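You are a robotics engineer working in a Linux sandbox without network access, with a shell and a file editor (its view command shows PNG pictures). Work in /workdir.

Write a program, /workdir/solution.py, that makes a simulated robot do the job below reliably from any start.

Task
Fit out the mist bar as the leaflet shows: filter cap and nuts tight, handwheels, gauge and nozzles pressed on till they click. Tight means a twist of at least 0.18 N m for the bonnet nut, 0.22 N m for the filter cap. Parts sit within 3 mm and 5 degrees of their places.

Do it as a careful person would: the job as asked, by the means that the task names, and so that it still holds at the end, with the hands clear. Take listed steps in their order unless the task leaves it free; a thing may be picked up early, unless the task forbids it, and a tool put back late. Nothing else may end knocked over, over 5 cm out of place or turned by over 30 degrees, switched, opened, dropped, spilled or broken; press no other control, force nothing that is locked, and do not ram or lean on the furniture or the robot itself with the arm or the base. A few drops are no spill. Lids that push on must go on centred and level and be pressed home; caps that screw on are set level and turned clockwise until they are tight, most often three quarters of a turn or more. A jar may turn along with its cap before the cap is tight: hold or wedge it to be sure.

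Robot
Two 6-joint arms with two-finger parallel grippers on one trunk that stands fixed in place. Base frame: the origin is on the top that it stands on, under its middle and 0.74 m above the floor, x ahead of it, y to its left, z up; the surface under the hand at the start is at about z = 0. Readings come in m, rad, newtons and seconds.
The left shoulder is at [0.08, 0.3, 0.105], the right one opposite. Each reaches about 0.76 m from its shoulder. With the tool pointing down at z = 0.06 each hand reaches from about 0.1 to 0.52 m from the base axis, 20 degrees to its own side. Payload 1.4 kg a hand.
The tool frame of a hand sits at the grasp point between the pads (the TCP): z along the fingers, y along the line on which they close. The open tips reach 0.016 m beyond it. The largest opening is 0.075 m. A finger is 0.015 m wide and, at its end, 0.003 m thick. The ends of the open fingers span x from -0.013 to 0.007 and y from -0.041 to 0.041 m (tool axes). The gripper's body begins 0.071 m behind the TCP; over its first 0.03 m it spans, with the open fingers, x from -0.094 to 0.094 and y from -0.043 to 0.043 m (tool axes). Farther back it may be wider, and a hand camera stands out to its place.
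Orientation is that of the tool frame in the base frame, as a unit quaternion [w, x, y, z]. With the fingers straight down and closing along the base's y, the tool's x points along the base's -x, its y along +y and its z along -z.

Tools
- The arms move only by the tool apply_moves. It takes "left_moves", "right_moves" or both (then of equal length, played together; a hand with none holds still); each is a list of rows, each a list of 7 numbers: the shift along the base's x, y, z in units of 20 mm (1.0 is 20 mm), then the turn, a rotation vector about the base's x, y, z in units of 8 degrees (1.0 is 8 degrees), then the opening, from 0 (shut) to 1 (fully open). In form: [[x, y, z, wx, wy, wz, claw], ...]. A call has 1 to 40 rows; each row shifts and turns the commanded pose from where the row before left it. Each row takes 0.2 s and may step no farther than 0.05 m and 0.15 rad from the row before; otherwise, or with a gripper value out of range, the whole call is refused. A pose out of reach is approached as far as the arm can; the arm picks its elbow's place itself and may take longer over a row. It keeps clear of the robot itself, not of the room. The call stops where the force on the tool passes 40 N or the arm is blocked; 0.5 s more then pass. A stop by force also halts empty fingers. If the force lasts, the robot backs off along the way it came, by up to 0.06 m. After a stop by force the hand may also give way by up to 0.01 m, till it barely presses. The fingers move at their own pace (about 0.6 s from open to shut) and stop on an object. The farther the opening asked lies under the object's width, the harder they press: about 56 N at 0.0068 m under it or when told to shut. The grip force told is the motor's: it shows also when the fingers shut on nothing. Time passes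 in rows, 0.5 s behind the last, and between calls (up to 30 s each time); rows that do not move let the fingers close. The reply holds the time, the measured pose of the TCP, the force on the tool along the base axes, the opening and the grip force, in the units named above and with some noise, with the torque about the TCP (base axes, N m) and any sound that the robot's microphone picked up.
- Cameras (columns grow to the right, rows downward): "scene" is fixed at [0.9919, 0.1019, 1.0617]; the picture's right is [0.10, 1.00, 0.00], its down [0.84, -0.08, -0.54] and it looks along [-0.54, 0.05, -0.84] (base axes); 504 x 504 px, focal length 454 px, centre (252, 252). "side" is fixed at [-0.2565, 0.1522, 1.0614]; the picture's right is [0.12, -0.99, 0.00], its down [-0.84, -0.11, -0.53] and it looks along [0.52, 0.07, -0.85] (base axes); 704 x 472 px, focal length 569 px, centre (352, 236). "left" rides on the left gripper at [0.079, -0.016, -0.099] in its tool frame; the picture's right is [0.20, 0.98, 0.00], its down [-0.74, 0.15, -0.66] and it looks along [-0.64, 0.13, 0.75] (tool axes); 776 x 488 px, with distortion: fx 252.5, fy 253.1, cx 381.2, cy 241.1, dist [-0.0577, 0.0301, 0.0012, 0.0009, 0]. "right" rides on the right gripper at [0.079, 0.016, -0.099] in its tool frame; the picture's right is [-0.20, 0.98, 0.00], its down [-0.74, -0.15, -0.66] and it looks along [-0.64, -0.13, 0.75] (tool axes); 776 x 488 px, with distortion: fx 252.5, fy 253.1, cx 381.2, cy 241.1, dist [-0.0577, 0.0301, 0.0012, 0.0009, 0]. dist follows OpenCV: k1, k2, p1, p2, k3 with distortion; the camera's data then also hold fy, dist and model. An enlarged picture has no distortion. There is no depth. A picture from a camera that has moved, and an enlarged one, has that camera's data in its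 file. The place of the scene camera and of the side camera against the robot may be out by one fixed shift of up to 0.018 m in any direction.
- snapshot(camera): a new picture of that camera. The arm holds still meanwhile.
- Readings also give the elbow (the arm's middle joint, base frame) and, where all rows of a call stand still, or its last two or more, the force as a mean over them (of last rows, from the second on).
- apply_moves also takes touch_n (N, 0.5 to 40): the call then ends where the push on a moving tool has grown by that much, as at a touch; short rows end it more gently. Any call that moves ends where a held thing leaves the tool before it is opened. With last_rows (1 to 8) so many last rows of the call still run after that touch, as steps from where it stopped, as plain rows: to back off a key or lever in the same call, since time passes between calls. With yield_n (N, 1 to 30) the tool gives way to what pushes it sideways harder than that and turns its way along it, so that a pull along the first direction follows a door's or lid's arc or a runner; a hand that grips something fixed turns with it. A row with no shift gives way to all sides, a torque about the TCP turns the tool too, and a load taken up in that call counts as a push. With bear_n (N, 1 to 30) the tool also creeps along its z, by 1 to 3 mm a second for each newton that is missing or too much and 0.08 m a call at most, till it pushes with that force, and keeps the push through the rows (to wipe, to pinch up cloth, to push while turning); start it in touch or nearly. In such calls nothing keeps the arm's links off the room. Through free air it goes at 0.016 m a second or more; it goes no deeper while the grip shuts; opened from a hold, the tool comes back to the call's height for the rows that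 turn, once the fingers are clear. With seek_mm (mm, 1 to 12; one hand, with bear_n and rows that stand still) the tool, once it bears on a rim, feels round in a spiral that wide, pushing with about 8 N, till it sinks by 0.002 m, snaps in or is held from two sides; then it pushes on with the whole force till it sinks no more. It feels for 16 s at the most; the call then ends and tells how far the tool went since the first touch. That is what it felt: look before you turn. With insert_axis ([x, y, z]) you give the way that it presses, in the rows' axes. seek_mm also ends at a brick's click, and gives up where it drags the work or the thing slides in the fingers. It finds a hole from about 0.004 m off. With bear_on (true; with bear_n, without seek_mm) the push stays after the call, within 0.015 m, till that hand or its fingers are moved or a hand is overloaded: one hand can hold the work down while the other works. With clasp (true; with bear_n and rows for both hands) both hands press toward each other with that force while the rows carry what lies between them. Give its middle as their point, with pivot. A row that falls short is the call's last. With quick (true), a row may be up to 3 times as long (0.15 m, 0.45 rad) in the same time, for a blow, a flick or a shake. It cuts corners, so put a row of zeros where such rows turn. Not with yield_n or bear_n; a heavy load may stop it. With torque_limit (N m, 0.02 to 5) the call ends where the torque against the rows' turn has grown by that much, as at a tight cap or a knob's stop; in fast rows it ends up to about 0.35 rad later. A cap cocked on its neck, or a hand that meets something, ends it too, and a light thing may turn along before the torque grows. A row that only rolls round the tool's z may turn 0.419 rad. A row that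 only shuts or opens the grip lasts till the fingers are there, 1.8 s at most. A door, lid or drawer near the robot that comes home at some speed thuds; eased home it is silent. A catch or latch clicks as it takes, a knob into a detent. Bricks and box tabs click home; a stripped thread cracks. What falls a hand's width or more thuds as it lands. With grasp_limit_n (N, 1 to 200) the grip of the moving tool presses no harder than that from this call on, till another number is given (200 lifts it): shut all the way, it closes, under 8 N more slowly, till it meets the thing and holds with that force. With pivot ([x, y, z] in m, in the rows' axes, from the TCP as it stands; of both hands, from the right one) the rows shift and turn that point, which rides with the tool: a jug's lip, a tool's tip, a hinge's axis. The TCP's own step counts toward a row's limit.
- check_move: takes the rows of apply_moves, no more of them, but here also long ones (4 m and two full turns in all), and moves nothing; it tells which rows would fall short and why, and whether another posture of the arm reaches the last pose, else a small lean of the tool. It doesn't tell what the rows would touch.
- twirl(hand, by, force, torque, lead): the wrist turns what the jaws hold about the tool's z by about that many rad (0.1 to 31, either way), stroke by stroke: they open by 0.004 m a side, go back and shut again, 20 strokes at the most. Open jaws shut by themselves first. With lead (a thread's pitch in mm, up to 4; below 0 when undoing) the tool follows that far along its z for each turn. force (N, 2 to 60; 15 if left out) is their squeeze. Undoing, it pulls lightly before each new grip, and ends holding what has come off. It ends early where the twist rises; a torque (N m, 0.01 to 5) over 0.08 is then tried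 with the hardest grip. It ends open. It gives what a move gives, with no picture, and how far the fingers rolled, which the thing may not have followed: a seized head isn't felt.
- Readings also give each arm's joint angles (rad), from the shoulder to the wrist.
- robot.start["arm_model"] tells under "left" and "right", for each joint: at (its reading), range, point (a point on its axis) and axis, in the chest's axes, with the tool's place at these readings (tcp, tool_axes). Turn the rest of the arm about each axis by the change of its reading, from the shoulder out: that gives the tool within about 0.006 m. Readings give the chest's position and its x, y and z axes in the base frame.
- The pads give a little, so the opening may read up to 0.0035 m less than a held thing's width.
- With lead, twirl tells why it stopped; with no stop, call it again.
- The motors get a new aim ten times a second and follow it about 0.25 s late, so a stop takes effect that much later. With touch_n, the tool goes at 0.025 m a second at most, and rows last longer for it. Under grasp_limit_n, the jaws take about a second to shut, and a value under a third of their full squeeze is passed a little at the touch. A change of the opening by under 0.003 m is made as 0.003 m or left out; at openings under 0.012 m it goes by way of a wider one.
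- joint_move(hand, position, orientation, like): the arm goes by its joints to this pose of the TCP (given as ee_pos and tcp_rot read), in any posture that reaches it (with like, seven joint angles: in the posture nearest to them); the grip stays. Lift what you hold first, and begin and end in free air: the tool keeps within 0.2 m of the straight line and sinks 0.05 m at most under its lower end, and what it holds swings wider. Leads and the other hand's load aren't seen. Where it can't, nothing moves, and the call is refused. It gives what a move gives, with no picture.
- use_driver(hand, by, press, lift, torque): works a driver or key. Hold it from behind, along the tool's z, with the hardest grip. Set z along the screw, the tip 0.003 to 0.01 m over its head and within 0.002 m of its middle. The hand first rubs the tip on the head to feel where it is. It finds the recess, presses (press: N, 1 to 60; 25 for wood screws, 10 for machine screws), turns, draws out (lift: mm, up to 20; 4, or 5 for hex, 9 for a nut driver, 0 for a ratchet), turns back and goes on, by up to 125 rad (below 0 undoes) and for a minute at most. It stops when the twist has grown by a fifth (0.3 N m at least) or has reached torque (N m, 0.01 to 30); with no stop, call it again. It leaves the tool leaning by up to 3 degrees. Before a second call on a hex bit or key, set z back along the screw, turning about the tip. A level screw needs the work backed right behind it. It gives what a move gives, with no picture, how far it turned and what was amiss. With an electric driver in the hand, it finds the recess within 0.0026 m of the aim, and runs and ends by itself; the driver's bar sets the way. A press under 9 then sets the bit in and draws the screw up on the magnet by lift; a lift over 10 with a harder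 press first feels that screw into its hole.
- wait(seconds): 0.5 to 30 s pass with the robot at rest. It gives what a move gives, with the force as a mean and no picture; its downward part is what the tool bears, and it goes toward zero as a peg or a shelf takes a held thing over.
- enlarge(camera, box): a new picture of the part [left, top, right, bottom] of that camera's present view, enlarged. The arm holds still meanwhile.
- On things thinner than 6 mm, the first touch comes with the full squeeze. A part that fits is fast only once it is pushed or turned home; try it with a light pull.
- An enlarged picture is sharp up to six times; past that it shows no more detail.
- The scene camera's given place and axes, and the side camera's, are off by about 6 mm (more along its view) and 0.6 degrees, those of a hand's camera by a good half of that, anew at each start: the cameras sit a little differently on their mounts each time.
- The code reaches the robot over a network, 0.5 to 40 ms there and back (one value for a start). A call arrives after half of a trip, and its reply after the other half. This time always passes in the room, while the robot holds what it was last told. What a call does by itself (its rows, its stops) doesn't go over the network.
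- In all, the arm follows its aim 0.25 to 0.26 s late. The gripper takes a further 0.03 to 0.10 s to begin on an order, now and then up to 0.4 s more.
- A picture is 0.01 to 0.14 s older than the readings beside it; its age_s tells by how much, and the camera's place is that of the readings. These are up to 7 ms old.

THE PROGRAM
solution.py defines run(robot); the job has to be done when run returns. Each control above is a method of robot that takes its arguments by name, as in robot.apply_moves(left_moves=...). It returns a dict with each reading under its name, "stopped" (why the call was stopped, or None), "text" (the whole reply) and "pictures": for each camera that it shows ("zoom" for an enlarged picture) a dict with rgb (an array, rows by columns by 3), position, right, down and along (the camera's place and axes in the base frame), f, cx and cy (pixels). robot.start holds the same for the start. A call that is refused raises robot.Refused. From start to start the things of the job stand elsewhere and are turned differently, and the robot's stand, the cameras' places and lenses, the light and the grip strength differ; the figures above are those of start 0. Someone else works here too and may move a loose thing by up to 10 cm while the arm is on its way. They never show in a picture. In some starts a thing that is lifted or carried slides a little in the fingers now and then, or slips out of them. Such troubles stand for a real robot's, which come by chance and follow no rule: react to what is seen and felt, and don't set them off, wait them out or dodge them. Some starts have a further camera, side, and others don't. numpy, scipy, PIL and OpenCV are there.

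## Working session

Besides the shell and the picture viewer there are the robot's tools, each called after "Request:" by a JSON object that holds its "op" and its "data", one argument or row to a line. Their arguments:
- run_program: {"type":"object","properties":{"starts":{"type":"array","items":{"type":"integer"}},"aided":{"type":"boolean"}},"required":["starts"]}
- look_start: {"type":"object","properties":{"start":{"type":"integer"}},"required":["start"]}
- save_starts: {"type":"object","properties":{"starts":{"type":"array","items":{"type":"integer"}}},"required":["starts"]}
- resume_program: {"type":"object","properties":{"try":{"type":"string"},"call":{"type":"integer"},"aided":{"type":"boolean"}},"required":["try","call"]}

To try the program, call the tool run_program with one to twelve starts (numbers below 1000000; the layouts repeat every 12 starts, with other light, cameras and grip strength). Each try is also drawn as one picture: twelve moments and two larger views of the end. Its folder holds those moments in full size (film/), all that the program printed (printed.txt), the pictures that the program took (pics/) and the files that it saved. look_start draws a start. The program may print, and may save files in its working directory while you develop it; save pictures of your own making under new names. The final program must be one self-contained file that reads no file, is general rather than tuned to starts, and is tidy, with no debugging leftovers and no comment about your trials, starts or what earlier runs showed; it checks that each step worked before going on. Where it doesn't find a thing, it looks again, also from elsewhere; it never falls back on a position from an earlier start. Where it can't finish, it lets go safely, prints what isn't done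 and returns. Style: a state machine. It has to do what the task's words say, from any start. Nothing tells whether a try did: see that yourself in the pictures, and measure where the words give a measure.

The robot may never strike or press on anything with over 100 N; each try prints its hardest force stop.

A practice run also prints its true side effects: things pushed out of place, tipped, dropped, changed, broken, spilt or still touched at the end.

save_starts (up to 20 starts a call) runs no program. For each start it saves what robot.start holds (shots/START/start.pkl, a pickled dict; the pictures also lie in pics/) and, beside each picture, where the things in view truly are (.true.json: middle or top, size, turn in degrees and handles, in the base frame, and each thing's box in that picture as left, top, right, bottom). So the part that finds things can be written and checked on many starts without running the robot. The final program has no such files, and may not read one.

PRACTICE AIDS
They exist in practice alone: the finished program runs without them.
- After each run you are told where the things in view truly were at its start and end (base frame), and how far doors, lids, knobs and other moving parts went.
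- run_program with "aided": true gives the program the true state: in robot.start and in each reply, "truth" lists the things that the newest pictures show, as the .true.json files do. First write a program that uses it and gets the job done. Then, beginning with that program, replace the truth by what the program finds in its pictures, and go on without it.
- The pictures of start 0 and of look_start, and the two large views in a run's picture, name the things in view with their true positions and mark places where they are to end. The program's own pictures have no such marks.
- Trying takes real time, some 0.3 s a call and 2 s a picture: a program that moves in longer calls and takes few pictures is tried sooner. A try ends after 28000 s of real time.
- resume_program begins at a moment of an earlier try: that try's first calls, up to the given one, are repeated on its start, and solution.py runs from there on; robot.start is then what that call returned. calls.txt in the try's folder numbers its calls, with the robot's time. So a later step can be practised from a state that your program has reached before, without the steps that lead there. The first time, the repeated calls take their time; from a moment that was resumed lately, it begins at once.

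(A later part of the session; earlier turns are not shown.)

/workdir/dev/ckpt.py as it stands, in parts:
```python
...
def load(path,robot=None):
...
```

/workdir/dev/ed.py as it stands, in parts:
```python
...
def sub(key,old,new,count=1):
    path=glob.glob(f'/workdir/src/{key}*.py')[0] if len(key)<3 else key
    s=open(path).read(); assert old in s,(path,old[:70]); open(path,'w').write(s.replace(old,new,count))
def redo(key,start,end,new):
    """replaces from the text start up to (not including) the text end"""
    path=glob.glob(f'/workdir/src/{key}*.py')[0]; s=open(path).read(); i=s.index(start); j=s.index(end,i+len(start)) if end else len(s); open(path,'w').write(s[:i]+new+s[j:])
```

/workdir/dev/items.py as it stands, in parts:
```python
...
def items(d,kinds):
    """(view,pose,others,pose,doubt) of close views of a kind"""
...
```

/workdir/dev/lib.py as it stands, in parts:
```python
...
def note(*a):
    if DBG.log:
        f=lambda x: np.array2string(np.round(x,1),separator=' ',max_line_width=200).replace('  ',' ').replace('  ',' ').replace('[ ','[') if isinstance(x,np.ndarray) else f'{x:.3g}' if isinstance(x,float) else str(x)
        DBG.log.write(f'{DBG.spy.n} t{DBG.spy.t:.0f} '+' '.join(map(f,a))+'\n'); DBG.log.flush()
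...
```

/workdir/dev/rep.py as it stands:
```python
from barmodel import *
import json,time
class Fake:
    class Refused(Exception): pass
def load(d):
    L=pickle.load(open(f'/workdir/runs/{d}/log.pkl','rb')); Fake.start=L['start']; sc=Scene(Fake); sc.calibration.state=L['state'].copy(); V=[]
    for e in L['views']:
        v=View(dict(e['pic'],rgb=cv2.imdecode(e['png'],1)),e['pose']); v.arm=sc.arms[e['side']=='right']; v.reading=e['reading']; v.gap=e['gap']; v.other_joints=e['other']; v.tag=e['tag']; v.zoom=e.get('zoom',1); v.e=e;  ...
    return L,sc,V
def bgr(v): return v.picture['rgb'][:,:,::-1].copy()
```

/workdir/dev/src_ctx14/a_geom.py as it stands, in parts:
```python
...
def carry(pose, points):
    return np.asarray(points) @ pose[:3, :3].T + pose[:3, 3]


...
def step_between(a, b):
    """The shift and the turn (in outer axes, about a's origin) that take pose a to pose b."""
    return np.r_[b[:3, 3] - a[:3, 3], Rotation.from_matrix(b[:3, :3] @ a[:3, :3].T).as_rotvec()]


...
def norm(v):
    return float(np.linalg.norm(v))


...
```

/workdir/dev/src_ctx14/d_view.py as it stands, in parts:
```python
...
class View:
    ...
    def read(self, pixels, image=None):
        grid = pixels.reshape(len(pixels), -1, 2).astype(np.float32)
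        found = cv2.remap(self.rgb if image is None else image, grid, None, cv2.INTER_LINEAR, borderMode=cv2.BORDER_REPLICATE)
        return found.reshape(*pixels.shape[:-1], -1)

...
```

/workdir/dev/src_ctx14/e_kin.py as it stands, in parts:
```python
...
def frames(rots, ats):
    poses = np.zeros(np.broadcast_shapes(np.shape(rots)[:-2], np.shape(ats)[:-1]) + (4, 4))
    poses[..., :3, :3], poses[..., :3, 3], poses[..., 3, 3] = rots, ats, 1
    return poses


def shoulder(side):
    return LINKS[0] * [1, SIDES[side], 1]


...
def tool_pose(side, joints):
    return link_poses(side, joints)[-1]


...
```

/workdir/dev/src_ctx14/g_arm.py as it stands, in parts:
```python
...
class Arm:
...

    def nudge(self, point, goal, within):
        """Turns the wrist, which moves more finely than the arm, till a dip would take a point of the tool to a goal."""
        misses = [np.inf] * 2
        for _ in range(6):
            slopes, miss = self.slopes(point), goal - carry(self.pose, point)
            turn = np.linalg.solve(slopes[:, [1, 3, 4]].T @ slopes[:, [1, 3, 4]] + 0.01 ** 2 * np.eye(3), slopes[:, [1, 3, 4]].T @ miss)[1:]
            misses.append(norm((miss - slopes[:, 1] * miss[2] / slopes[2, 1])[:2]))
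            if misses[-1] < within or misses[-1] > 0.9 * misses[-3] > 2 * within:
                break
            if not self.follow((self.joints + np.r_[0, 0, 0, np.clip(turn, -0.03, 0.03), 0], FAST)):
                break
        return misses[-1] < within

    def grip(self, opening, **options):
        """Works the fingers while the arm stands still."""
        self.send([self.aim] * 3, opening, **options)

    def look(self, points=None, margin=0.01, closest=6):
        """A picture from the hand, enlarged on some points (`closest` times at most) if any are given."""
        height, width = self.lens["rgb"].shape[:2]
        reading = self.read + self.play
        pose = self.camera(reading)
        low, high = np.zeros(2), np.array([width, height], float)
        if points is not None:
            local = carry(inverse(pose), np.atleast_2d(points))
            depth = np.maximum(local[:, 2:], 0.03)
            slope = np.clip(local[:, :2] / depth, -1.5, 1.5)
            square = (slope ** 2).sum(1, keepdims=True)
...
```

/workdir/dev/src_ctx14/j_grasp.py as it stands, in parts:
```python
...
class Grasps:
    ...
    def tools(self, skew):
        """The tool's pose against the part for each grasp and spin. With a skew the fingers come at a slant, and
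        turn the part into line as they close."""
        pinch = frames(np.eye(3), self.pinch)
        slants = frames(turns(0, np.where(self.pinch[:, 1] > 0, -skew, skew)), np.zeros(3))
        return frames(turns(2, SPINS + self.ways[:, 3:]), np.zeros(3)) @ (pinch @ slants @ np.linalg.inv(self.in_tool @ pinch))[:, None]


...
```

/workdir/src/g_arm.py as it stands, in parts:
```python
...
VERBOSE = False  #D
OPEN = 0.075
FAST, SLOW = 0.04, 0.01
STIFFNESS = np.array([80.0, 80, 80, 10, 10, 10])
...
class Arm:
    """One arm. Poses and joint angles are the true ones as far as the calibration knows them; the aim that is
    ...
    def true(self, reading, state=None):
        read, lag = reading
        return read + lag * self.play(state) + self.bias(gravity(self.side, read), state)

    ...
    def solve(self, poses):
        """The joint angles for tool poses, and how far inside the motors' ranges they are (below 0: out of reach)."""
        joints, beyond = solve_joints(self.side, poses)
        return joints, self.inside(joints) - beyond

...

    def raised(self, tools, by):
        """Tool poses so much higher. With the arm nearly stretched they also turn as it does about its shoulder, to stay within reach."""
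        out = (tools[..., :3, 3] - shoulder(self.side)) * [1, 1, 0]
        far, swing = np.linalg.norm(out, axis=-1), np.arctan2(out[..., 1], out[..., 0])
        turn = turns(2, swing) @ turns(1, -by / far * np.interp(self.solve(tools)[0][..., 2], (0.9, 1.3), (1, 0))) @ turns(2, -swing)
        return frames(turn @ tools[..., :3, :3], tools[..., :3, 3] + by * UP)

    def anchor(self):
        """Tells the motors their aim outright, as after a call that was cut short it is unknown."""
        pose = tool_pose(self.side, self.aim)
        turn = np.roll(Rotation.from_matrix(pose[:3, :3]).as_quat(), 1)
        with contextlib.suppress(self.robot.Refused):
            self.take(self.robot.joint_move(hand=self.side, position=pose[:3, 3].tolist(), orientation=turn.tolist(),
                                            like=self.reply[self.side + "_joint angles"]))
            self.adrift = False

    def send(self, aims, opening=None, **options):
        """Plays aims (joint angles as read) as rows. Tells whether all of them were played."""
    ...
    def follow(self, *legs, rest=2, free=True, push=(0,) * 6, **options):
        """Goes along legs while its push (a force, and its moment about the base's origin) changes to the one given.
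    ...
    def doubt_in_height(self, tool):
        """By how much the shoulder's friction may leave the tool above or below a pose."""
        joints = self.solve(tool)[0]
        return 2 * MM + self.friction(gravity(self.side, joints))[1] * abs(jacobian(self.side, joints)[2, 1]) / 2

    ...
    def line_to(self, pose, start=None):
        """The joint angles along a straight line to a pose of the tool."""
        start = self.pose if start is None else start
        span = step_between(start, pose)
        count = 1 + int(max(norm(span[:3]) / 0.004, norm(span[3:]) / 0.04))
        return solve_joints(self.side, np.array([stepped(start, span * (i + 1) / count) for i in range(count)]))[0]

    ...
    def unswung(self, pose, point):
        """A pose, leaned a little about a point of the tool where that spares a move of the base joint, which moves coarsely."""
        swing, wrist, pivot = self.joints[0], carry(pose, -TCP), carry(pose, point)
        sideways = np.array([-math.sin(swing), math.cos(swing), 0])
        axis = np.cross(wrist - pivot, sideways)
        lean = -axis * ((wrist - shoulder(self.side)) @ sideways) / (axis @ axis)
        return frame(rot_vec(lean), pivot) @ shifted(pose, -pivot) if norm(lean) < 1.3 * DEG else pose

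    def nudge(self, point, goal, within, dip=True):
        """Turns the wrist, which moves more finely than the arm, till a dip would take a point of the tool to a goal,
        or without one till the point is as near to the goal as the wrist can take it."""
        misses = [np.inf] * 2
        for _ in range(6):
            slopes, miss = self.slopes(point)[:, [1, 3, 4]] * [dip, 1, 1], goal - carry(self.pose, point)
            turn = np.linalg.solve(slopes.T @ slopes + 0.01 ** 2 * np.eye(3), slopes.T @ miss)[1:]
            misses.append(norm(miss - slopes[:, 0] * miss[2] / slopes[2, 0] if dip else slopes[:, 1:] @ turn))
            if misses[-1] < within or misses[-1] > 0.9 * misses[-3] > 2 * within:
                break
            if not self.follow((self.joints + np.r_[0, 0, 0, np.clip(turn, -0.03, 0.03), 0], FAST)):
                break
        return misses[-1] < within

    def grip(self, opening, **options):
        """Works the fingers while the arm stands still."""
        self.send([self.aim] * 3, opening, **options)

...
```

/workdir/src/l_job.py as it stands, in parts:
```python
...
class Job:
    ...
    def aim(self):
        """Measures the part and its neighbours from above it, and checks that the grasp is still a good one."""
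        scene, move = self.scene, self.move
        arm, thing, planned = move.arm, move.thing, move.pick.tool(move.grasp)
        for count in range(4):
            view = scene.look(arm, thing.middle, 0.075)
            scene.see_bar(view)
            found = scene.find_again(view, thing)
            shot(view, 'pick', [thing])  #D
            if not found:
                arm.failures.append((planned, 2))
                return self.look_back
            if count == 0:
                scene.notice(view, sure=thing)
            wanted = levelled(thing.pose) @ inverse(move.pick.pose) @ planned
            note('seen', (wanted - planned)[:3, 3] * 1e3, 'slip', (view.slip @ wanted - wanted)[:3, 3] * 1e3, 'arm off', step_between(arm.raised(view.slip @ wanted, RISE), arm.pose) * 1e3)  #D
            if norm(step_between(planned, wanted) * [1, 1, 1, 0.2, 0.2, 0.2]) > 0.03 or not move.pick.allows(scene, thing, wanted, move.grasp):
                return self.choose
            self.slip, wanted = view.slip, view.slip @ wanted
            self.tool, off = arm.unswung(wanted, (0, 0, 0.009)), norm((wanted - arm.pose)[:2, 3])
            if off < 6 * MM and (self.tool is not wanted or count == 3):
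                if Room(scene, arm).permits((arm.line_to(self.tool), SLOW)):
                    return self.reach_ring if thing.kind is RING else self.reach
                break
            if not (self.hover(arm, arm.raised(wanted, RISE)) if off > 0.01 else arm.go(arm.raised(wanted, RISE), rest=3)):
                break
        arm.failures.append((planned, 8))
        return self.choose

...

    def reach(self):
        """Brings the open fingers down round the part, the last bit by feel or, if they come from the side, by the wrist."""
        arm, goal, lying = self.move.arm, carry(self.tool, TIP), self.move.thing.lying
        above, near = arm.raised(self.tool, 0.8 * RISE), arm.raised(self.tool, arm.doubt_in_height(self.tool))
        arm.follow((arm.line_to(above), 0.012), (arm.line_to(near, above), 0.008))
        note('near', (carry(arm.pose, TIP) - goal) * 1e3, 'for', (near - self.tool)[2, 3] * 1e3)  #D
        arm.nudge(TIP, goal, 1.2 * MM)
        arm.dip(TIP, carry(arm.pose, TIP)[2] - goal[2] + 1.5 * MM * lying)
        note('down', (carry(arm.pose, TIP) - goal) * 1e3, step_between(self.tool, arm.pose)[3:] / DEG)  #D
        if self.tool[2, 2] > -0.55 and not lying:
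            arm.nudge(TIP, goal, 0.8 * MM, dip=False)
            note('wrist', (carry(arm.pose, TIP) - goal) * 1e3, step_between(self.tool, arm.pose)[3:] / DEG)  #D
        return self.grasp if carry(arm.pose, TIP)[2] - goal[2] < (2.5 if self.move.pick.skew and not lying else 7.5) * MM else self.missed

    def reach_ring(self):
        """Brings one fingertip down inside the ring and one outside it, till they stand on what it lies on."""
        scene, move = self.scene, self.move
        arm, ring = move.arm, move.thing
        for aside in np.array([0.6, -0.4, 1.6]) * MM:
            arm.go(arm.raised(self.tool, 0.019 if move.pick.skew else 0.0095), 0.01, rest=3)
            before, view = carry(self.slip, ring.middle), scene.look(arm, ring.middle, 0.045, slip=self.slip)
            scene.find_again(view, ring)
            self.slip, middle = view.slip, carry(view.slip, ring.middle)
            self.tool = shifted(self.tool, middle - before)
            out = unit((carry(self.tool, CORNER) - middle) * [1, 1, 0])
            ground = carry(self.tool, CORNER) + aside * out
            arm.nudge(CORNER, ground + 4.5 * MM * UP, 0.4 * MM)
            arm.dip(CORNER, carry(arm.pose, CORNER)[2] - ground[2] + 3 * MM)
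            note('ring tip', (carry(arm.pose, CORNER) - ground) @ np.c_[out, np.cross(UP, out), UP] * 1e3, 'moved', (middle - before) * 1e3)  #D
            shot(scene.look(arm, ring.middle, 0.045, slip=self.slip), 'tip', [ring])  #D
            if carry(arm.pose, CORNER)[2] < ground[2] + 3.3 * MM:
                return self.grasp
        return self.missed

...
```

```bash
cd /workdir && cat src/c_models.py; ls runs/041_start29 | head -20; ls runs/041_start29/*.png runs/041_start29/film | head -30
```

```text
# ---------------------------------------------------------------- the things of the job (sizes in mm)

class Kind:
    """A kind of loose thing: its shape, how many there are, the hue by which it is spotted and half the width of
    that spot, and the poses in which it rests on a level top."""

    def __init__(self, name, solids, count, hue, spot, rests, spacing):
        self.name, self.solids, self.count, self.rests = name, solids, count, rests
        self.hue, self.spot = HUES.index(hue), spot * MM
        self.skin = Skin(solids, spacing * MM)
        self.middle = (self.skin.points.min(0) + self.skin.points.max(0)) / 2
        self.reach = float(np.linalg.norm(self.skin.points - self.middle, axis=1).max())


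class PartKind(Kind):
    """A turned part. `holds` are the round stretches (radius, from, to) by which it is gripped. Each of its `rests`, the
    usual one first, is the tilt of its axis and the height of its foot."""

    def __init__(self, name, outline, count, hue, spot, holds, rests):
        shape = Lathe(outline)
        self.radius, self.height = shape.rz.max(0)
        self.holds = np.array(holds) * MM
        rests = [frame(rot_y(tilt * DEG), (0, 0, height * MM)) for tilt, height in rests]
        super().__init__(name, [shape], count, hue, spot, rests, 1.6 + self.radius / MM / 6)


def nozzle(colour):
    outline = [(0, 0, "black"), (3.9, 0), (4.9, 1), (4.9, 14.6), (7.9, 14.6), (7.9, 18.5), (5.8, 21.2), (5.8, 59.6, colour), (10, 59.6),
               (10, 72.8), (5, 79), (2.1, 79, "brass"), (2.1, 80.4), (0, 80.4)]
    return PartKind(colour + " nozzle", outline, 2, colour, 8, [(5.8, 22, 59), (10, 59.6, 72.8)], [(87.4, 7.3), (0, 0)])


SCREEN = PartKind("filter screen", [
    (0, 0, "yellow"), (15, 0), (15.4, 0.5), (15.4, 6.8), (14.6, 6.8, "mesh"), (14.6, 55.3, "yellow"), (15.4, 55.3), (15.4, 61.5),
    (15, 62), (11.3, 62, "brass bore"), (11.3, 55, "bore"), (11.3, 20), (0, 20)], 1, "yellow", 4, [(15.3, 0, 62)], [(0, 0), (90, 15.4)])
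RING = PartKind("sealing ring", [
    (23.3, 0, "green side"), (27, 0), (27.5, 0.5), (27.5, 5.5, "green"), (27, 6), (23.3, 6, "green side"), (23.3, 0)],
    1, "green", 2.6, [], [(0, 0)])
CAP = PartKind("filter cap", [(22, 0, "black"), (27.2, 0), (27.2, 31), (26, 35.4, "black top"), (20.3, 38.4), (0, 38.4)],
               1, "dark", 22, [(27.2, 0, 31)], [(0, 0), (180, 38.4), (90, 27.2)])
CARTRIDGE = PartKind("cartridge", [
    (0, 0, "steel"), (7, 0), (8, 1), (8, 6.3, "rubber"), (8, 8.2, "steel"), (8, 18.2, "rubber"), (8, 20.1, "steel"), (8, 25.6, "brass"),
    (11.3, 25.6), (11.3, 28.7), (5.9, 28.7), (5.9, 56.7), (4.6, 58), (0, 58)], 4, "yellow", 7, [(5.9, 29, 57), (8, 1, 25)], [(0, 0), (82.6, 7.9)])
NUT = PartKind("bonnet nut", [(13, 0, "black"), (18.1, 0), (18.1, 15, "black top"), (17.1, 16), (6.6, 16, "black"), (6.6, 12), (13, 12), (13, 0)],
               4, "dark", 10, [(18.1, 0, 15)], [(0, 0), (180, 16), (90, 18.1)])
WHEEL = PartKind("handwheel", [(6, 0, "red side"), (19, 0), (19, 12.7, "red"), (17.1, 15), (8, 15, "white"), (0, 15)],
                 4, "red", 7, [(19, 0, 12.7)], [(0, 0), (180, 15), (90, 19)])
GAUGE = PartKind("gauge", [
    (0, 0, "brass"), (3.8, 0), (4.8, 1), (4.8, 15.5), (7.9, 15.5), (7.9, 29.5, "chrome"), (20.8, 29.5), (20.8, 45.4, "grey"),
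    (18.4, 46.8, "white"), (0, 46.8)], 1, "white", 9, [(20.8, 29.5, 45.4)], [(0, 0), (180, 46.8), (61, 4), (90, 20.8)])
BLUE, ORANGE = nozzle("blue"), nozzle("orange")

FILTER_AT, GAUGE_AT = (-135, 0), (-67, 0)
VALVES_AT = [(70 * i, 0) for i in range(4)]
NOZZLES_AT = [((70 * i, 66), kind) for i, kind in enumerate((BLUE, ORANGE, ORANGE, BLUE))]


class Seat:
    """Where a part goes: its place on the bar, the heights of its foot at which it clears what stands there, enters
    and is home, and whether it is laid in, pressed or screwed."""

    def __init__(self, kind, at, over, entry, home, fixing):
        self.kind, self.pose, self.fixing = kind, at_mm(*at, home), fixing
        self.over, self.entry, self.home = over * MM, entry * MM, home * MM


STEPS = [[Seat(SCREEN, FILTER_AT, 85.7, 85.7, 40.2, "lay")], [Seat(RING, FILTER_AT, 102.5, 85.7, 66.2, "lay")],
         [Seat(CAP, FILTER_AT, 102.5, 85.7, 72, "screw")], [Seat(CARTRIDGE, at, 65.7, 65.7, 40.5, "lay") for at in VALVES_AT],
         [Seat(NUT, at, 98.7, 86.7, 57, "screw") for at in VALVES_AT], [Seat(WHEEL, at, 98.7, 98.7, 88.8, "press") for at in VALVES_AT],
         [Seat(GAUGE, GAUGE_AT, 55.7, 55.7, 40.5, "press")], [Seat(kind, at, 49.7, 49.7, 35.3, "press") for at, kind in NOZZLES_AT]]


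def post(at, body, shoulder_z, neck, top, bore, depth, paint="grey"):
    inner = "bore" if paint == "grey" else paint + " bore"
    return Lathe([(0, 11.3, "grey"), (body, 11.3), (body, shoulder_z - 0.6), (body - 0.6, shoulder_z), (neck, shoulder_z + 0.01, paint),
                  (neck, top - 0.6), (neck - 0.6, top), (bore + 1.3, top), (bore, top - 1.3, inner), (bore, top - depth),
                  (0, top - depth)], at_mm(*at))


BAR = [block((-179.5, 249.5), (-40, 94), (0, 11.3), "plate"), rod(11.3, (-135, 0, 23.8), (235, 0, 23.8), "grey"),
       post(FILTER_AT, 27.7, 66.2, 21.5, 85.7, 16.3, 45.5), post(GAUGE_AT, 12.7, 40.7, 11, 55.7, 5.3, 15.5, "brass"),
       *(post(at, 16.7, 52.2, 12.4, 65.7, 8.4, 25) for at in VALVES_AT),
       *(post(at, 11.7, 33.7, 11, 49.7, 5.3, 14.5, kind.name.split()[0]) for at, kind in NOZZLES_AT),
       *(rod(7.3, (x, 10, 22), (x, 66, 22), "grey") for x, _ in VALVES_AT)]
HOSE = [rod(9, a, b, "hose") for a, b in itertools.pairwise(
    [(-135, 20, 23.5), (-137, 65, 22), (-152, 100, 16), (-196, 155, 9), (-215, 220, 9), (-222, 340, 9)])]
WALL = [block((-900, 1000), (480, 560), (0, 900), "unknown"), block((-900, -765), (-900, 560), (0, 900), "unknown")]
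BAR_SKIN = Skin(BAR, 14 * MM)
SHEET = Hull(list(itertools.product((-208, 208), (0, 4), (0, 298))), "paper", frame(rot_x(-30.2 * DEG), (0, 0, 7 * MM)))
EASEL = [block((-205, 205), (10, 200), (-10, 100), "unknown")]
LEAFLET = Kind("leaflet", [SHEET], 1, "white", 25, [np.eye(4)], 18)
BIG_RACK = Kind("big rack", [block((-94, 94), (-55, 55), (0, 24), "wood")], 1, "wood", 22, [np.eye(4)], 9)
PEG = Lathe([(0, 20, "wood side"), (25, 20), (25, 28), (18.8, 28), (18.8, 33, "wood"), (17.8, 34), (0, 34)], at_mm(30, 0))
SMALL_RACK = Kind("ring rack", [block((-70, 70), (-31, 31), (0, 20), "wood"), PEG], 1, "wood", 18, [np.eye(4)], 7)
RACKS, PEG_STEP = (BIG_RACK, SMALL_RACK), 28 * MM
FIXTURES = (LEAFLET, *RACKS)
PARTS = (WHEEL, BLUE, ORANGE, SCREEN, CARTRIDGE, GAUGE, RING, CAP, NUT)

STAND = [rod(54, (0, 0, 0), (0, 0, 60), "unknown"), rod(40, (0, 0, 60), (0, 0, 110), "unknown"), rod(22, (0, 0, 100), (-325, 0, 1000), "unknown")]
ARM_FOOT = [block((-37, 37), (-101, 101), (0, 20), "unknown"), rod(40, (0, 0, 20), (0, 0, 105), "unknown")]
LIMBS = ((1, [rod(46, (0, 0, -35), (0, 0, 300), "unknown")]), (2, [rod(42, (-55, 0, -20), (-60, 0, 280), "unknown")]))
WRIST = [rod(60, (-35, 0, -260), (-35, 0, -70), "unknown"), rod(18, (0, 0, -115), (100, 0, -108), "unknown")]

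FINGER_CUTS = ((14.2, 5.6, -6.5, -0.1, 2.9), (-12.6, 5.7, -29.6, 0.7, 7.7), (-56, 6.1, -66.9, 3.5, 25.6))
FINGERS = [(side, [(x, side * y, z) for z, front, back, inner, outer in FINGER_CUTS[k:k + 2] for x in (front, back) for y in (inner, outer)])
           for side in (1, -1) for k in (0, 1)]
PALM = [block((-97, 10), (-70, 70), (-95, -55), "unknown"), block((-97, 0), (-50, 50), (-150, -95), "unknown")]


def fingers(gap):
    return [Hull(corners, "finger", frame(None, (0, side * gap / 2, 0))) for side, corners in FINGERS]
c0000_look_round.pkl
c0078_approach.pkl
c0078_choose.pkl
c0078_rescue.pkl
c0082_aim.pkl
c0083_reach.pkl
c0090_grasp.pkl
c0093_bring.pkl
c0094_put_down.pkl
c0105_approach.pkl
c0105_choose.pkl
c0105_rescue.pkl
c0109_aim.pkl
c0110_reach.pkl
c0115_grasp.pkl
c0118_baulk.pkl
c0118_bring.pkl
c0118_rethink.pkl
c0118_set_aside.pkl
c0119_put_down.pkl
runs/041_start29/film.png

runs/041_start29/film:
00_0s.png
01_64s.png
02_145s.png
03_231s.png
04_368s.png
05_574s.png
06_886s.png
07_1157s.png
08_1425s.png
09_1670s.png
10_2056s.png
11_2496s.png
```

View /workdir/runs/041_start29/film/05_574s.png

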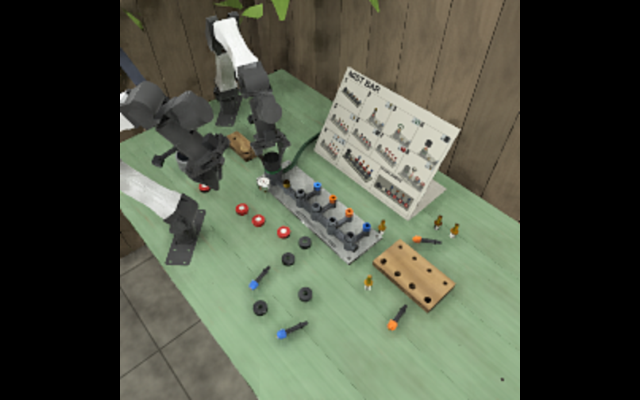

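```bash
cd /workdir && cat > dev/t106.py <<'E'
"""t106.py: distances of the far things from both shoulders, per layout"""
from lib import *
import json,glob
for s in range(12):
    fs=sorted(glob.glob(f'/workdir/shots/{s}/pics/*.true.json')+glob.glob(f'/workdir/shots/{s}/*.true.json'))
    seen={}
    for f in fs:
        d=json.load(open(f)); d=d if isinstance(d,list) else d.get('things',d)
        for t in d: seen[t['name']]=t
    if s==0: print(list(seen.values())[:3])
    out=[]
    for n,t in seen.items():
        p=np.array(t.get('middle',t.get('top')))
        r=min(norm(p[:2]-shoulder(x)[:2]) for x in SIDES)
        if r>.62: out.append('%s %.0f'%(n,r*1e3))
    print(s,out)
E
cd dev && python t106.py
```

```text
[{'name': 'valve cartridge', 'centre': [0.368, -0.069, 0.029], 'size': [0.023, 0.023, 0.058], 'yaw': 32.0, 'tilt': 0, 'foot_top_z': [0.0, 0.058], 'box': [488, 250, 500, 269]}, {'name': 'filter screen', 'centre': [0.367, 0.513, 0.031], 'size': [0.031, 0.031, 0.062], 'yaw': -134.0, 'tilt': 0, 'foot_top_z': [0.0, 0.062], 'box': [215, 217, 235, 244]}, {'name': 'sealing ring', 'centre': [0.75, 0.312, 0.031], 'size': [0.055, 0.055, 0.006], 'yaw': -146.0, 'tilt': 0, 'foot_top_z': [0.028, 0.034]}]Traceback (most recent call last):
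  File "/workdir/dev/t106.py", line 14, in <module>
    r=min(norm(p[:2]-shoulder(x)[:2]) for x in SIDES)
  File "/workdir/dev/t106.py", line 14, in <genexpr>
    r=min(norm(p[:2]-shoulder(x)[:2]) for x in SIDES)
               ~^^^^
IndexError: too many indices for array: array is 0-dimensional, but 1 were indexed
```

```bash
cd /workdir/dev && sed -i "s/t.get('middle',t.get('top'))/t['centre']/" t106.py && python t106.py | tail -12; cat ed.py | head -30
```

```text
0 ['sealing ring 690']
1 []
2 ['sealing ring 739']
3 ['bonnet nut 633']
4 []
5 ['orange mist nozzle 631']
6 []
7 ['sealing ring 701']
8 ['valve cartridge 637', 'orange mist nozzle 670']
9 ['sealing ring 741']
10 []
11 ['valve cartridge 627']
import glob
def sub(key,old,new,count=1):
    path=glob.glob(f'/workdir/src/{key}*.py')[0] if len(key)<3 else key
    s=open(path).read(); assert old in s,(path,old[:70]); open(path,'w').write(s.replace(old,new,count))
def redo(key,start,end,new):
    """replaces from the text start up to (not including) the text end"""
    path=glob.glob(f'/workdir/src/{key}*.py')[0]; s=open(path).read(); i=s.index(start); j=s.index(end,i+len(start)) if end else len(s); open(path,'w').write(s[:i]+new+s[j:])
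```

```bash
cd /workdir/dev && cp -r ../src src_ctx15 && cat > /tmp/e1.py <<'E'
from ed import *
redo('g','    def raised(self, tools, by):','    def anchor(self):','''    def raised(self, tools, by):
        """Tool poses so much higher. With the arm nearly stretched they swing up about its shoulder, to stay within reach."""
        joints, far = self.solve(tools)[0], np.linalg.norm(tools[..., :2, 3] - shoulder(self.side)[:2], axis=-1) - LINKS[1, 0]
        swung = by * np.interp(joints[..., 2], (0.9, 1.3), (1, 0))
        joints[..., 1] -= swung / far
        return frames(np.eye(3), np.multiply.outer(by - swung, UP)) @ tool_pose(self.side, joints)

''')
redo('g','    def nudge(self, point, goal, within, dip=True):','    def grip(self','''    def nudge(self, point, goal, within):
        """Turns the wrist, which moves more finely than the arm, till a dip would take a point of the tool to a goal."""
        misses = [np.inf] * 2
        for _ in range(6):
            slopes, miss = self.slopes(point)[:, [1, 3, 4]], goal - carry(self.pose, point)
            turn = np.linalg.solve(slopes.T @ slopes + 0.01 ** 2 * np.eye(3), slopes.T @ miss)[1:]
            misses.append(norm(miss - slopes[:, 0] * miss[2] / slopes[2, 0]))
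            if misses[-1] < within or misses[-1] > 0.9 * misses[-3] > 2 * within:
                break
            if not self.follow((self.joints + np.r_[0, 0, 0, np.clip(turn, -0.03, 0.03), 0], FAST)):
                break
        return misses[-1] < within

    def creep(self, point, goal):
        """Takes a point of the tool to a goal by small changes of the shoulder's and the wrist's aim. When the arm is
        nearly stretched, it answers larger ones with a jump."""
        for _ in range(40):
            slopes, miss = self.slopes(point)[:, [1, 4]], goal - carry(self.pose, point)
            left = np.linalg.lstsq(slopes, miss, rcond=None)[0] * np.linalg.norm(slopes, axis=0)
            note('   creep', miss * 1e3, left * 1e3, self.read[1:5] * 1e3, (self.aim - self.read)[1:5] * 1e3)  #D
            if np.abs(left).max() < 0.7 * MM or abs((self.aim - self.read)[1]) > 0.09:
                break
            step = np.sign(left) * np.clip(0.3 * np.abs(left), 0.8 * MM, 4 * MM) * (np.abs(left) > 0.5 * MM)
            if not self.send([self.aim + np.eye(6)[:, [1, 4]] @ (step / np.linalg.norm(slopes, axis=0))] * 3):
                break

''')
redo('l','    def reach(self):','    def reach_ring(self):','''    def reach(self):
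        """Brings the open fingers down round the part, the last bit by feel."""
        arm, goal, lying = self.move.arm, carry(self.tool, TIP), self.move.thing.lying
        if arm.joints[2] < STRETCHED and not lying:
            arm.creep(TIP, goal)
        else:
            above, near = arm.raised(self.tool, 0.8 * RISE), arm.raised(self.tool, arm.doubt_in_height(self.tool))
            arm.follow((arm.line_to(above), 0.012), (arm.line_to(near, above), 0.008))
            note('near', (carry(arm.pose, TIP) - goal) * 1e3, 'for', (near - self.tool)[2, 3] * 1e3)  #D
            arm.nudge(TIP, goal, 1.2 * MM)
            arm.dip(TIP, carry(arm.pose, TIP)[2] - goal[2] + 1.5 * MM * lying)
        note('down', (carry(arm.pose, TIP) - goal) * 1e3, step_between(self.tool, arm.pose)[3:] / DEG)  #D
        return self.grasp if carry(arm.pose, TIP)[2] - goal[2] < (2.5 if self.move.pick.skew and not lying else 7.5) * MM else self.missed

''')
sub('l','self.tool, off = arm.unswung(wanted, (0, 0, 0.009)), norm((wanted - arm.pose)[:2, 3])','self.tool, off = arm.unswung(wanted, (0, 0, 0.009)), norm((arm.raised(wanted, RISE) - arm.pose)[:2, 3])')
sub('g','OPEN = 0.075\n','OPEN, STRETCHED = 0.075, 0.75\n')
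E
python /tmp/e1.py 2>&1 || PYTHONPATH=. python /tmp/e1.py; grep -n "raised" ../src/*.py | cut -c1-170; cat t23.py | head -30; cat ckpt.py
```

```text
Traceback (most recent call last):
  File "/tmp/e1.py", line 1, in <module>
    from ed import *
ModuleNotFoundError: No module named 'ed'
../src/g_arm.py:128:    def raised(self, tools, by):
../src/i_plan.py:69:                return self.arm.solve(self.arm.raised(tool_pose(self.side, end), 0.06))[0]
../src/j_grasp.py:90:    high, above = room.arm.solve(room.arm.raised(tools[index], rise) if taking else frame(None, rise * UP) @ tools[index])
../src/j_grasp.py:209:        station.costs[live] += 5 * hidden(room, room.arm.raised(station.tools[live], RISE), thing.middle, 0.02)
../src/l_job.py:123:        if self.hover(arm, arm.raised(self.tool, RISE), self.tool):
../src/l_job.py:145:            note('seen', (wanted - planned)[:3, 3] * 1e3, 'slip', (view.slip @ wanted - wanted)[:3, 3] * 1e3, 'arm off', step_between(arm.raised(view.
../src/l_job.py:149:            self.tool, off = arm.unswung(wanted, (0, 0, 0.009)), norm((arm.raised(wanted, RISE) - arm.pose)[:2, 3])
../src/l_job.py:154:            if not (self.hover(arm, arm.raised(wanted, RISE)) if off > 0.01 else arm.go(arm.raised(wanted, RISE), rest=3)):
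../src/l_job.py:177:            above, near = arm.raised(self.tool, 0.8 * RISE), arm.raised(self.tool, arm.doubt_in_height(self.tool))
../src/l_job.py:190:            arm.go(arm.raised(self.tool, 0.019 if move.pick.skew else 0.0095), 0.01, rest=3)
../src/l_job.py:220:        arm.go(arm.raised(arm.pose, RISE), 0.012, free=False)
../src/l_job.py:236:        move.arm.go(move.arm.raised(move.arm.pose, max((self.tool - move.arm.pose)[2, 3] + RISE, 0)), 0.012, free=False)
"""Direct pick->seat feasibility on the saved scenes."""
import os; os.environ['OMP_NUM_THREADS']=os.environ['OPENBLAS_NUM_THREADS']='1'
from rep import *
import ckpt
def scene_of(s):
    sc=ckpt.load(f'/workdir/dev/scene{s}.pkl',Fake); sc.floor=0; sc.astray=set()
    for a in sc.arms: a.read=PARKED.copy(); a.failures=[]; a.push=np.zeros(6)
    for t in sc.loose: t.solids=t.kind.solids; t.absences=0; t.blur=min(t.blur,.003); t.pose=frame(None,t.middle-t.kind.middle) if t.kind is RING else frame(None,t.middle*[1,1,0]) if t.kind in (NUT,WHEEL,CAP) else t.pose
    for k in FIXTURES+PARTS:
        for t in sorted(sc.all_of(k),key=lambda t:-t.sightings)[k.count:]: sc.loose.remove(t)
    return sc
if __name__=='__main__':
  t0=time.time(); print({k.name:len(grasps_of(k).cost) for k in PARTS},round(time.time()-t0,1))
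  for s in map(int,sys.argv[1:]):
    sc=scene_of(s); t0=time.time(); line=[]
    for step in STEPS:
        for seat in step:
            opts=[]
            for arm in sc.arms:
                S=seat_station(Room(sc,arm),seat)
                for t in sc.all_of(seat.kind):
                    if np.isfinite(S.best).any():
                        P=Station(Room(sc,arm,[t]),t.kind,t.pose,.012,wanted=np.isfinite(S.best)); c=P.best+S.best+P.grasps.cost; g=np.argmin(c); opts.append((c[g],arm.side[0],P.grasps.tilt[g]/DEG,t,P.best[g],S.best[g]))
            if not opts: line.append(seat.kind.name[-6:]+' none'); continue
            c,a,tilt,t,pc,scost=min(opts,key=lambda o:o[0]); line.append(f'{seat.kind.name[-5:]} {a} {tilt:.0f} {pc:.0f}+{scost:.0f}' if np.isfinite(c) else f'{seat.kind.name[-5:]} X{np.round(t.middle[:2],2)}')
            sc.loose.remove(t); sc.fitted.append(Thing(seat.kind,seat.pose))
    print(s,round(time.time()-t0),' | '.join(line))
"""Pickles job state, keeping the identity of module constants."""
import pickle,lib,numpy as np
def table():
    t={}
    for k in lib.FIXTURES+lib.PARTS: t['k'+k.name]=k; t['s'+k.name]=k.solids
    for i,st in enumerate(lib.STEPS):
        for j,s in enumerate(st): t[f'seat{i}{j}']=s
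    return t
def station(d):
    o=lib.Station.__new__(lib.Station); o.__dict__.update(d); o.grasps.__dict__.setdefault('ways',np.zeros((1,4))); o.tools=o.pose@o.grasps.tools(o.skew); return o
def save(obj,path):
    ids={id(v):k for k,v in table().items()}
    class P(pickle.Pickler):
        def persistent_id(s,o):
            if id(o) in ids: return ids[id(o)]
            if type(o).__name__=='Spy' or getattr(o,'__name__','')=='Fake': return 'robot'
            if isinstance(o,lib.View) or (callable(o) and type(o).__name__=='function' and '<locals>' in o.__qualname__): return 'none'
            if isinstance(o,np.ndarray) and o.dtype==np.uint8 and o.ndim==3: return 'img%d,%d'%o.shape[:2]
            if isinstance(o,lib.Grasps) and len(o.in_tool)>1:
                for k in lib.PARTS:
                    if lib.grasps_of(k) is o: return 'g'+k.name
        def reducer_override(s,o):
            if isinstance(o,lib.Station): return station,({k:v for k,v in o.__dict__.items() if k not in('tools','arm')},),{'arm':o.arm}
            return NotImplemented
    P(open(path,'wb')).dump(obj)
def load(path,robot=None):
    t=table()
    class U(pickle.Unpickler):
        def persistent_load(s,k):
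            if k=='robot': return robot
            if k=='none': return None
            if k.startswith('img'): return np.zeros((*map(int,k[3:].split(',')),3),np.uint8)
            if k[0]=='g': return lib.grasps_of(t['k'+k[1:]])
            return t[k]
    o=U(open(path,'rb')).load()
    job=o[0] if isinstance(o,tuple) else None
    if job is not None and hasattr(job,'scene'): upgrade(job.scene)
    return o
def upgrade(sc):
    c=sc.calibration
    if len(c.state)==35:
        c.state=np.insert(c.state,[19,35],.0035); D=np.insert(np.insert(c.doubt,[19,35],0,0),[19,35],0,1); D[19,19]=D[36,36]=.0015**2; c.doubt=D
    for a in sc.arms:
        if 'play' in a.__dict__: a.lag=a.__dict__.pop('play')/(np.array([3.5,1,.4,1,1,1.6])*1e-3)
```

```bash
cd /workdir/dev && grep -n "def creep" -A12 ../src/g_arm.py && sed -i "s/sc=ckpt.load(f'\/workdir\/dev\/scene{s}.pkl',Fake);/sc=ckpt.load(f'\/workdir\/dev\/scene{s}.pkl',Fake); ckpt.upgrade(sc);/" t23.py && cat t103.py | head -30
```

```text
272:    def creep(self, point, goal):
273-        """Takes a point of the tool to a goal by small changes of the shoulder's and the wrist's aim. When the arm is
274-        nearly stretched, it answers larger ones with a jump."""
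275-        for _ in range(40):
276-            slopes, miss = self.slopes(point)[:, [1, 4]], goal - carry(self.pose, point)
277-            left = np.linalg.lstsq(slopes, miss, rcond=None)[0] * np.linalg.norm(slopes, axis=0)
278-            note('   creep', miss * 1e3, left * 1e3, self.read[1:5] * 1e3, (self.aim - self.read)[1:5] * 1e3)  #D
279-            if np.abs(left).max() < 0.7 * MM or abs((self.aim - self.read)[1]) > 0.09:
280-                break
281-            step = np.sign(left) * np.clip(0.3 * np.abs(left), 0.8 * MM, 4 * MM) * (np.abs(left) > 0.5 * MM)
282-            if not self.send([self.aim + np.eye(6)[:, [1, 4]] @ (step / np.linalg.norm(slopes, axis=0))] * 3):
283-                break
284-
from pv import *
job=job_at('041_start29',483); sc=job.scene; arm=sc.arms[1]
th=max(sc.all_of(CARTRIDGE),key=lambda t:t.middle[0]); all_=list(sc.loose)
near=[t for t in all_ if t is not th and t.kind in PARTS and norm(t.middle-th.middle)<.3]
print([(t.kind.name,(t.middle*1e3).round(),round(t.blur*1e3,1)) for t in near])
def report(tag):
    loose=Room(sc,arm,[th],2.0)
    for group in (np.arange(12,61,12)*DEG,-np.arange(12,61,12)*DEG):
        start=min((pick_option(loose,th,s) for s in group),key=lambda s:s.least)
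        if not np.isfinite(start.least): print(tag,'none'); continue
        st=refined(Room(sc,arm,[th]),th,start); g=np.argmin(st.best+st.grasps.cost); tool=st.tool(g); q,ins=arm.solve(tool); hand=hand_balls(arm.side,st.opening)
        print(tag,'skew %.0f least %.1f'%(st.skew/DEG,st.least),(st.grasps.ways[g]*[1/DEG,1e3,1e3,1/DEG]).round(1),'q',q.round(2),'inside %.3f table %.1f things %.1f'%(ins,1e3*height_over_table(placed(tool,hand)),1e3*clearance(arm_balls(arm.side,q,hand),Room(sc,arm,[th]).things)),flush=True)
report('all')
sc.loose=[t for t in all_ if t not in near]; report('no parts')
sc.loose=[t for t in all_ if t.kind is not LEAFLET]+[Thing(LEAFLET,frame(None,(3,3,0)))]; report('no leaflet')
sc.loose=[th,Thing(LEAFLET,frame(None,(3,3,0)))]; report('nothing')
```

Request:
{"op": "resume_program", "data": {
  "try": "041_start29",
  "call": 483,
  "aided": true
}}

```text
start 29: the program ran to its end; ended at 1254 s after 207 calls; force stops 0; side effects: mb nut1 is still touched; picture: runs/043_start29/film.png
truly, at the start (base frame, m): valve cartridge middle [0.827, -0.26, 0.029], turned -66.0 degrees; valve cartridge middle [0.784, -0.233, 0.029], turned -40.0 degrees; valve cartridge middle [0.622, -0.259, 0.029], turned 180.0 degrees; valve cartridge middle [0.58, -0.438, 0.029], turned -50.0 degrees; filter screen middle [0.364, 0.257, 0.031], turned 72.0 degrees; sealing ring middle [0.175, 0.059, 0.031], turned -45.0 degrees; bonnet nut middle [0.31, -0.515, 0.008], turned 113.0 degrees; red handwheel middle [0.204, -0.199, 0.008], turned 28.0 degrees; blue mist nozzle middle [0.397, -0.565, 0.009], turned -48.0 degrees; bonnet nut middle [0.364, -0.368, 0.008], turned 94.0 degrees; red handwheel middle [0.341, -0.277, 0.008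], turned -55.0 degrees; orange mist nozzle middle [0.75, -0.285, 0.009], turned -4.0 degrees; bonnet nut middle [0.405, -0.311, 0.008], turned 47.0 degrees; red handwheel middle [0.261, -0.239, 0.008], turned -106.0 degrees; orange mist nozzle middle [0.652, -0.519, 0.009], turned 55.0 degrees; bonnet nut middle [0.42, -0.471, 0.008], turned 13.0 degrees
truly, at the end (base frame, m): valve cartridge middle [0.809, -0.203, 0.012], turned -6.0 degrees; valve cartridge middle [0.432, -0.22, 0.07], turned 35.0 degrees; valve cartridge middle [0.481, -0.269, 0.07], turned -120.0 degrees; valve cartridge middle [0.53, -0.318, 0.07], turned -11.0 degrees; sealing ring middle [0.287, -0.073, 0.069], turned 117.0 degrees; bonnet nut middle [0.53, -0.318, 0.069], turned -92.0 degrees; red handwheel middle [0.204, -0.199, 0.008], turned 28.0 degrees; blue mist nozzle middle [0.397, -0.565, 0.009], turned -48.0 degrees; bonnet nut middle [0.364, -0.368, 0.008], turned 94.0 degrees; red handwheel middle [0.341, -0.277, 0.008], turned -55.0 degrees; orange mist nozzle middle [0.75, -0.285, 0.009], turned -4.0 degrees; bonnet nut middle [0.405, -0.311, 0.008], turned 47.0 degrees; red handwheel middle [0.261, -0.239, 0.008], turned -106.0 degrees; orange mist nozzle middle [0.652, -0.519, 0.009], turned 55.0 degrees; bonnet nut middle [0.42, -0.471, 0.008], turned 13.0 degrees; red handwheel middle [0.069, -0.114, 0.008], turned 120.0 degrees
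041_start29/c0483_choose.pkl
```

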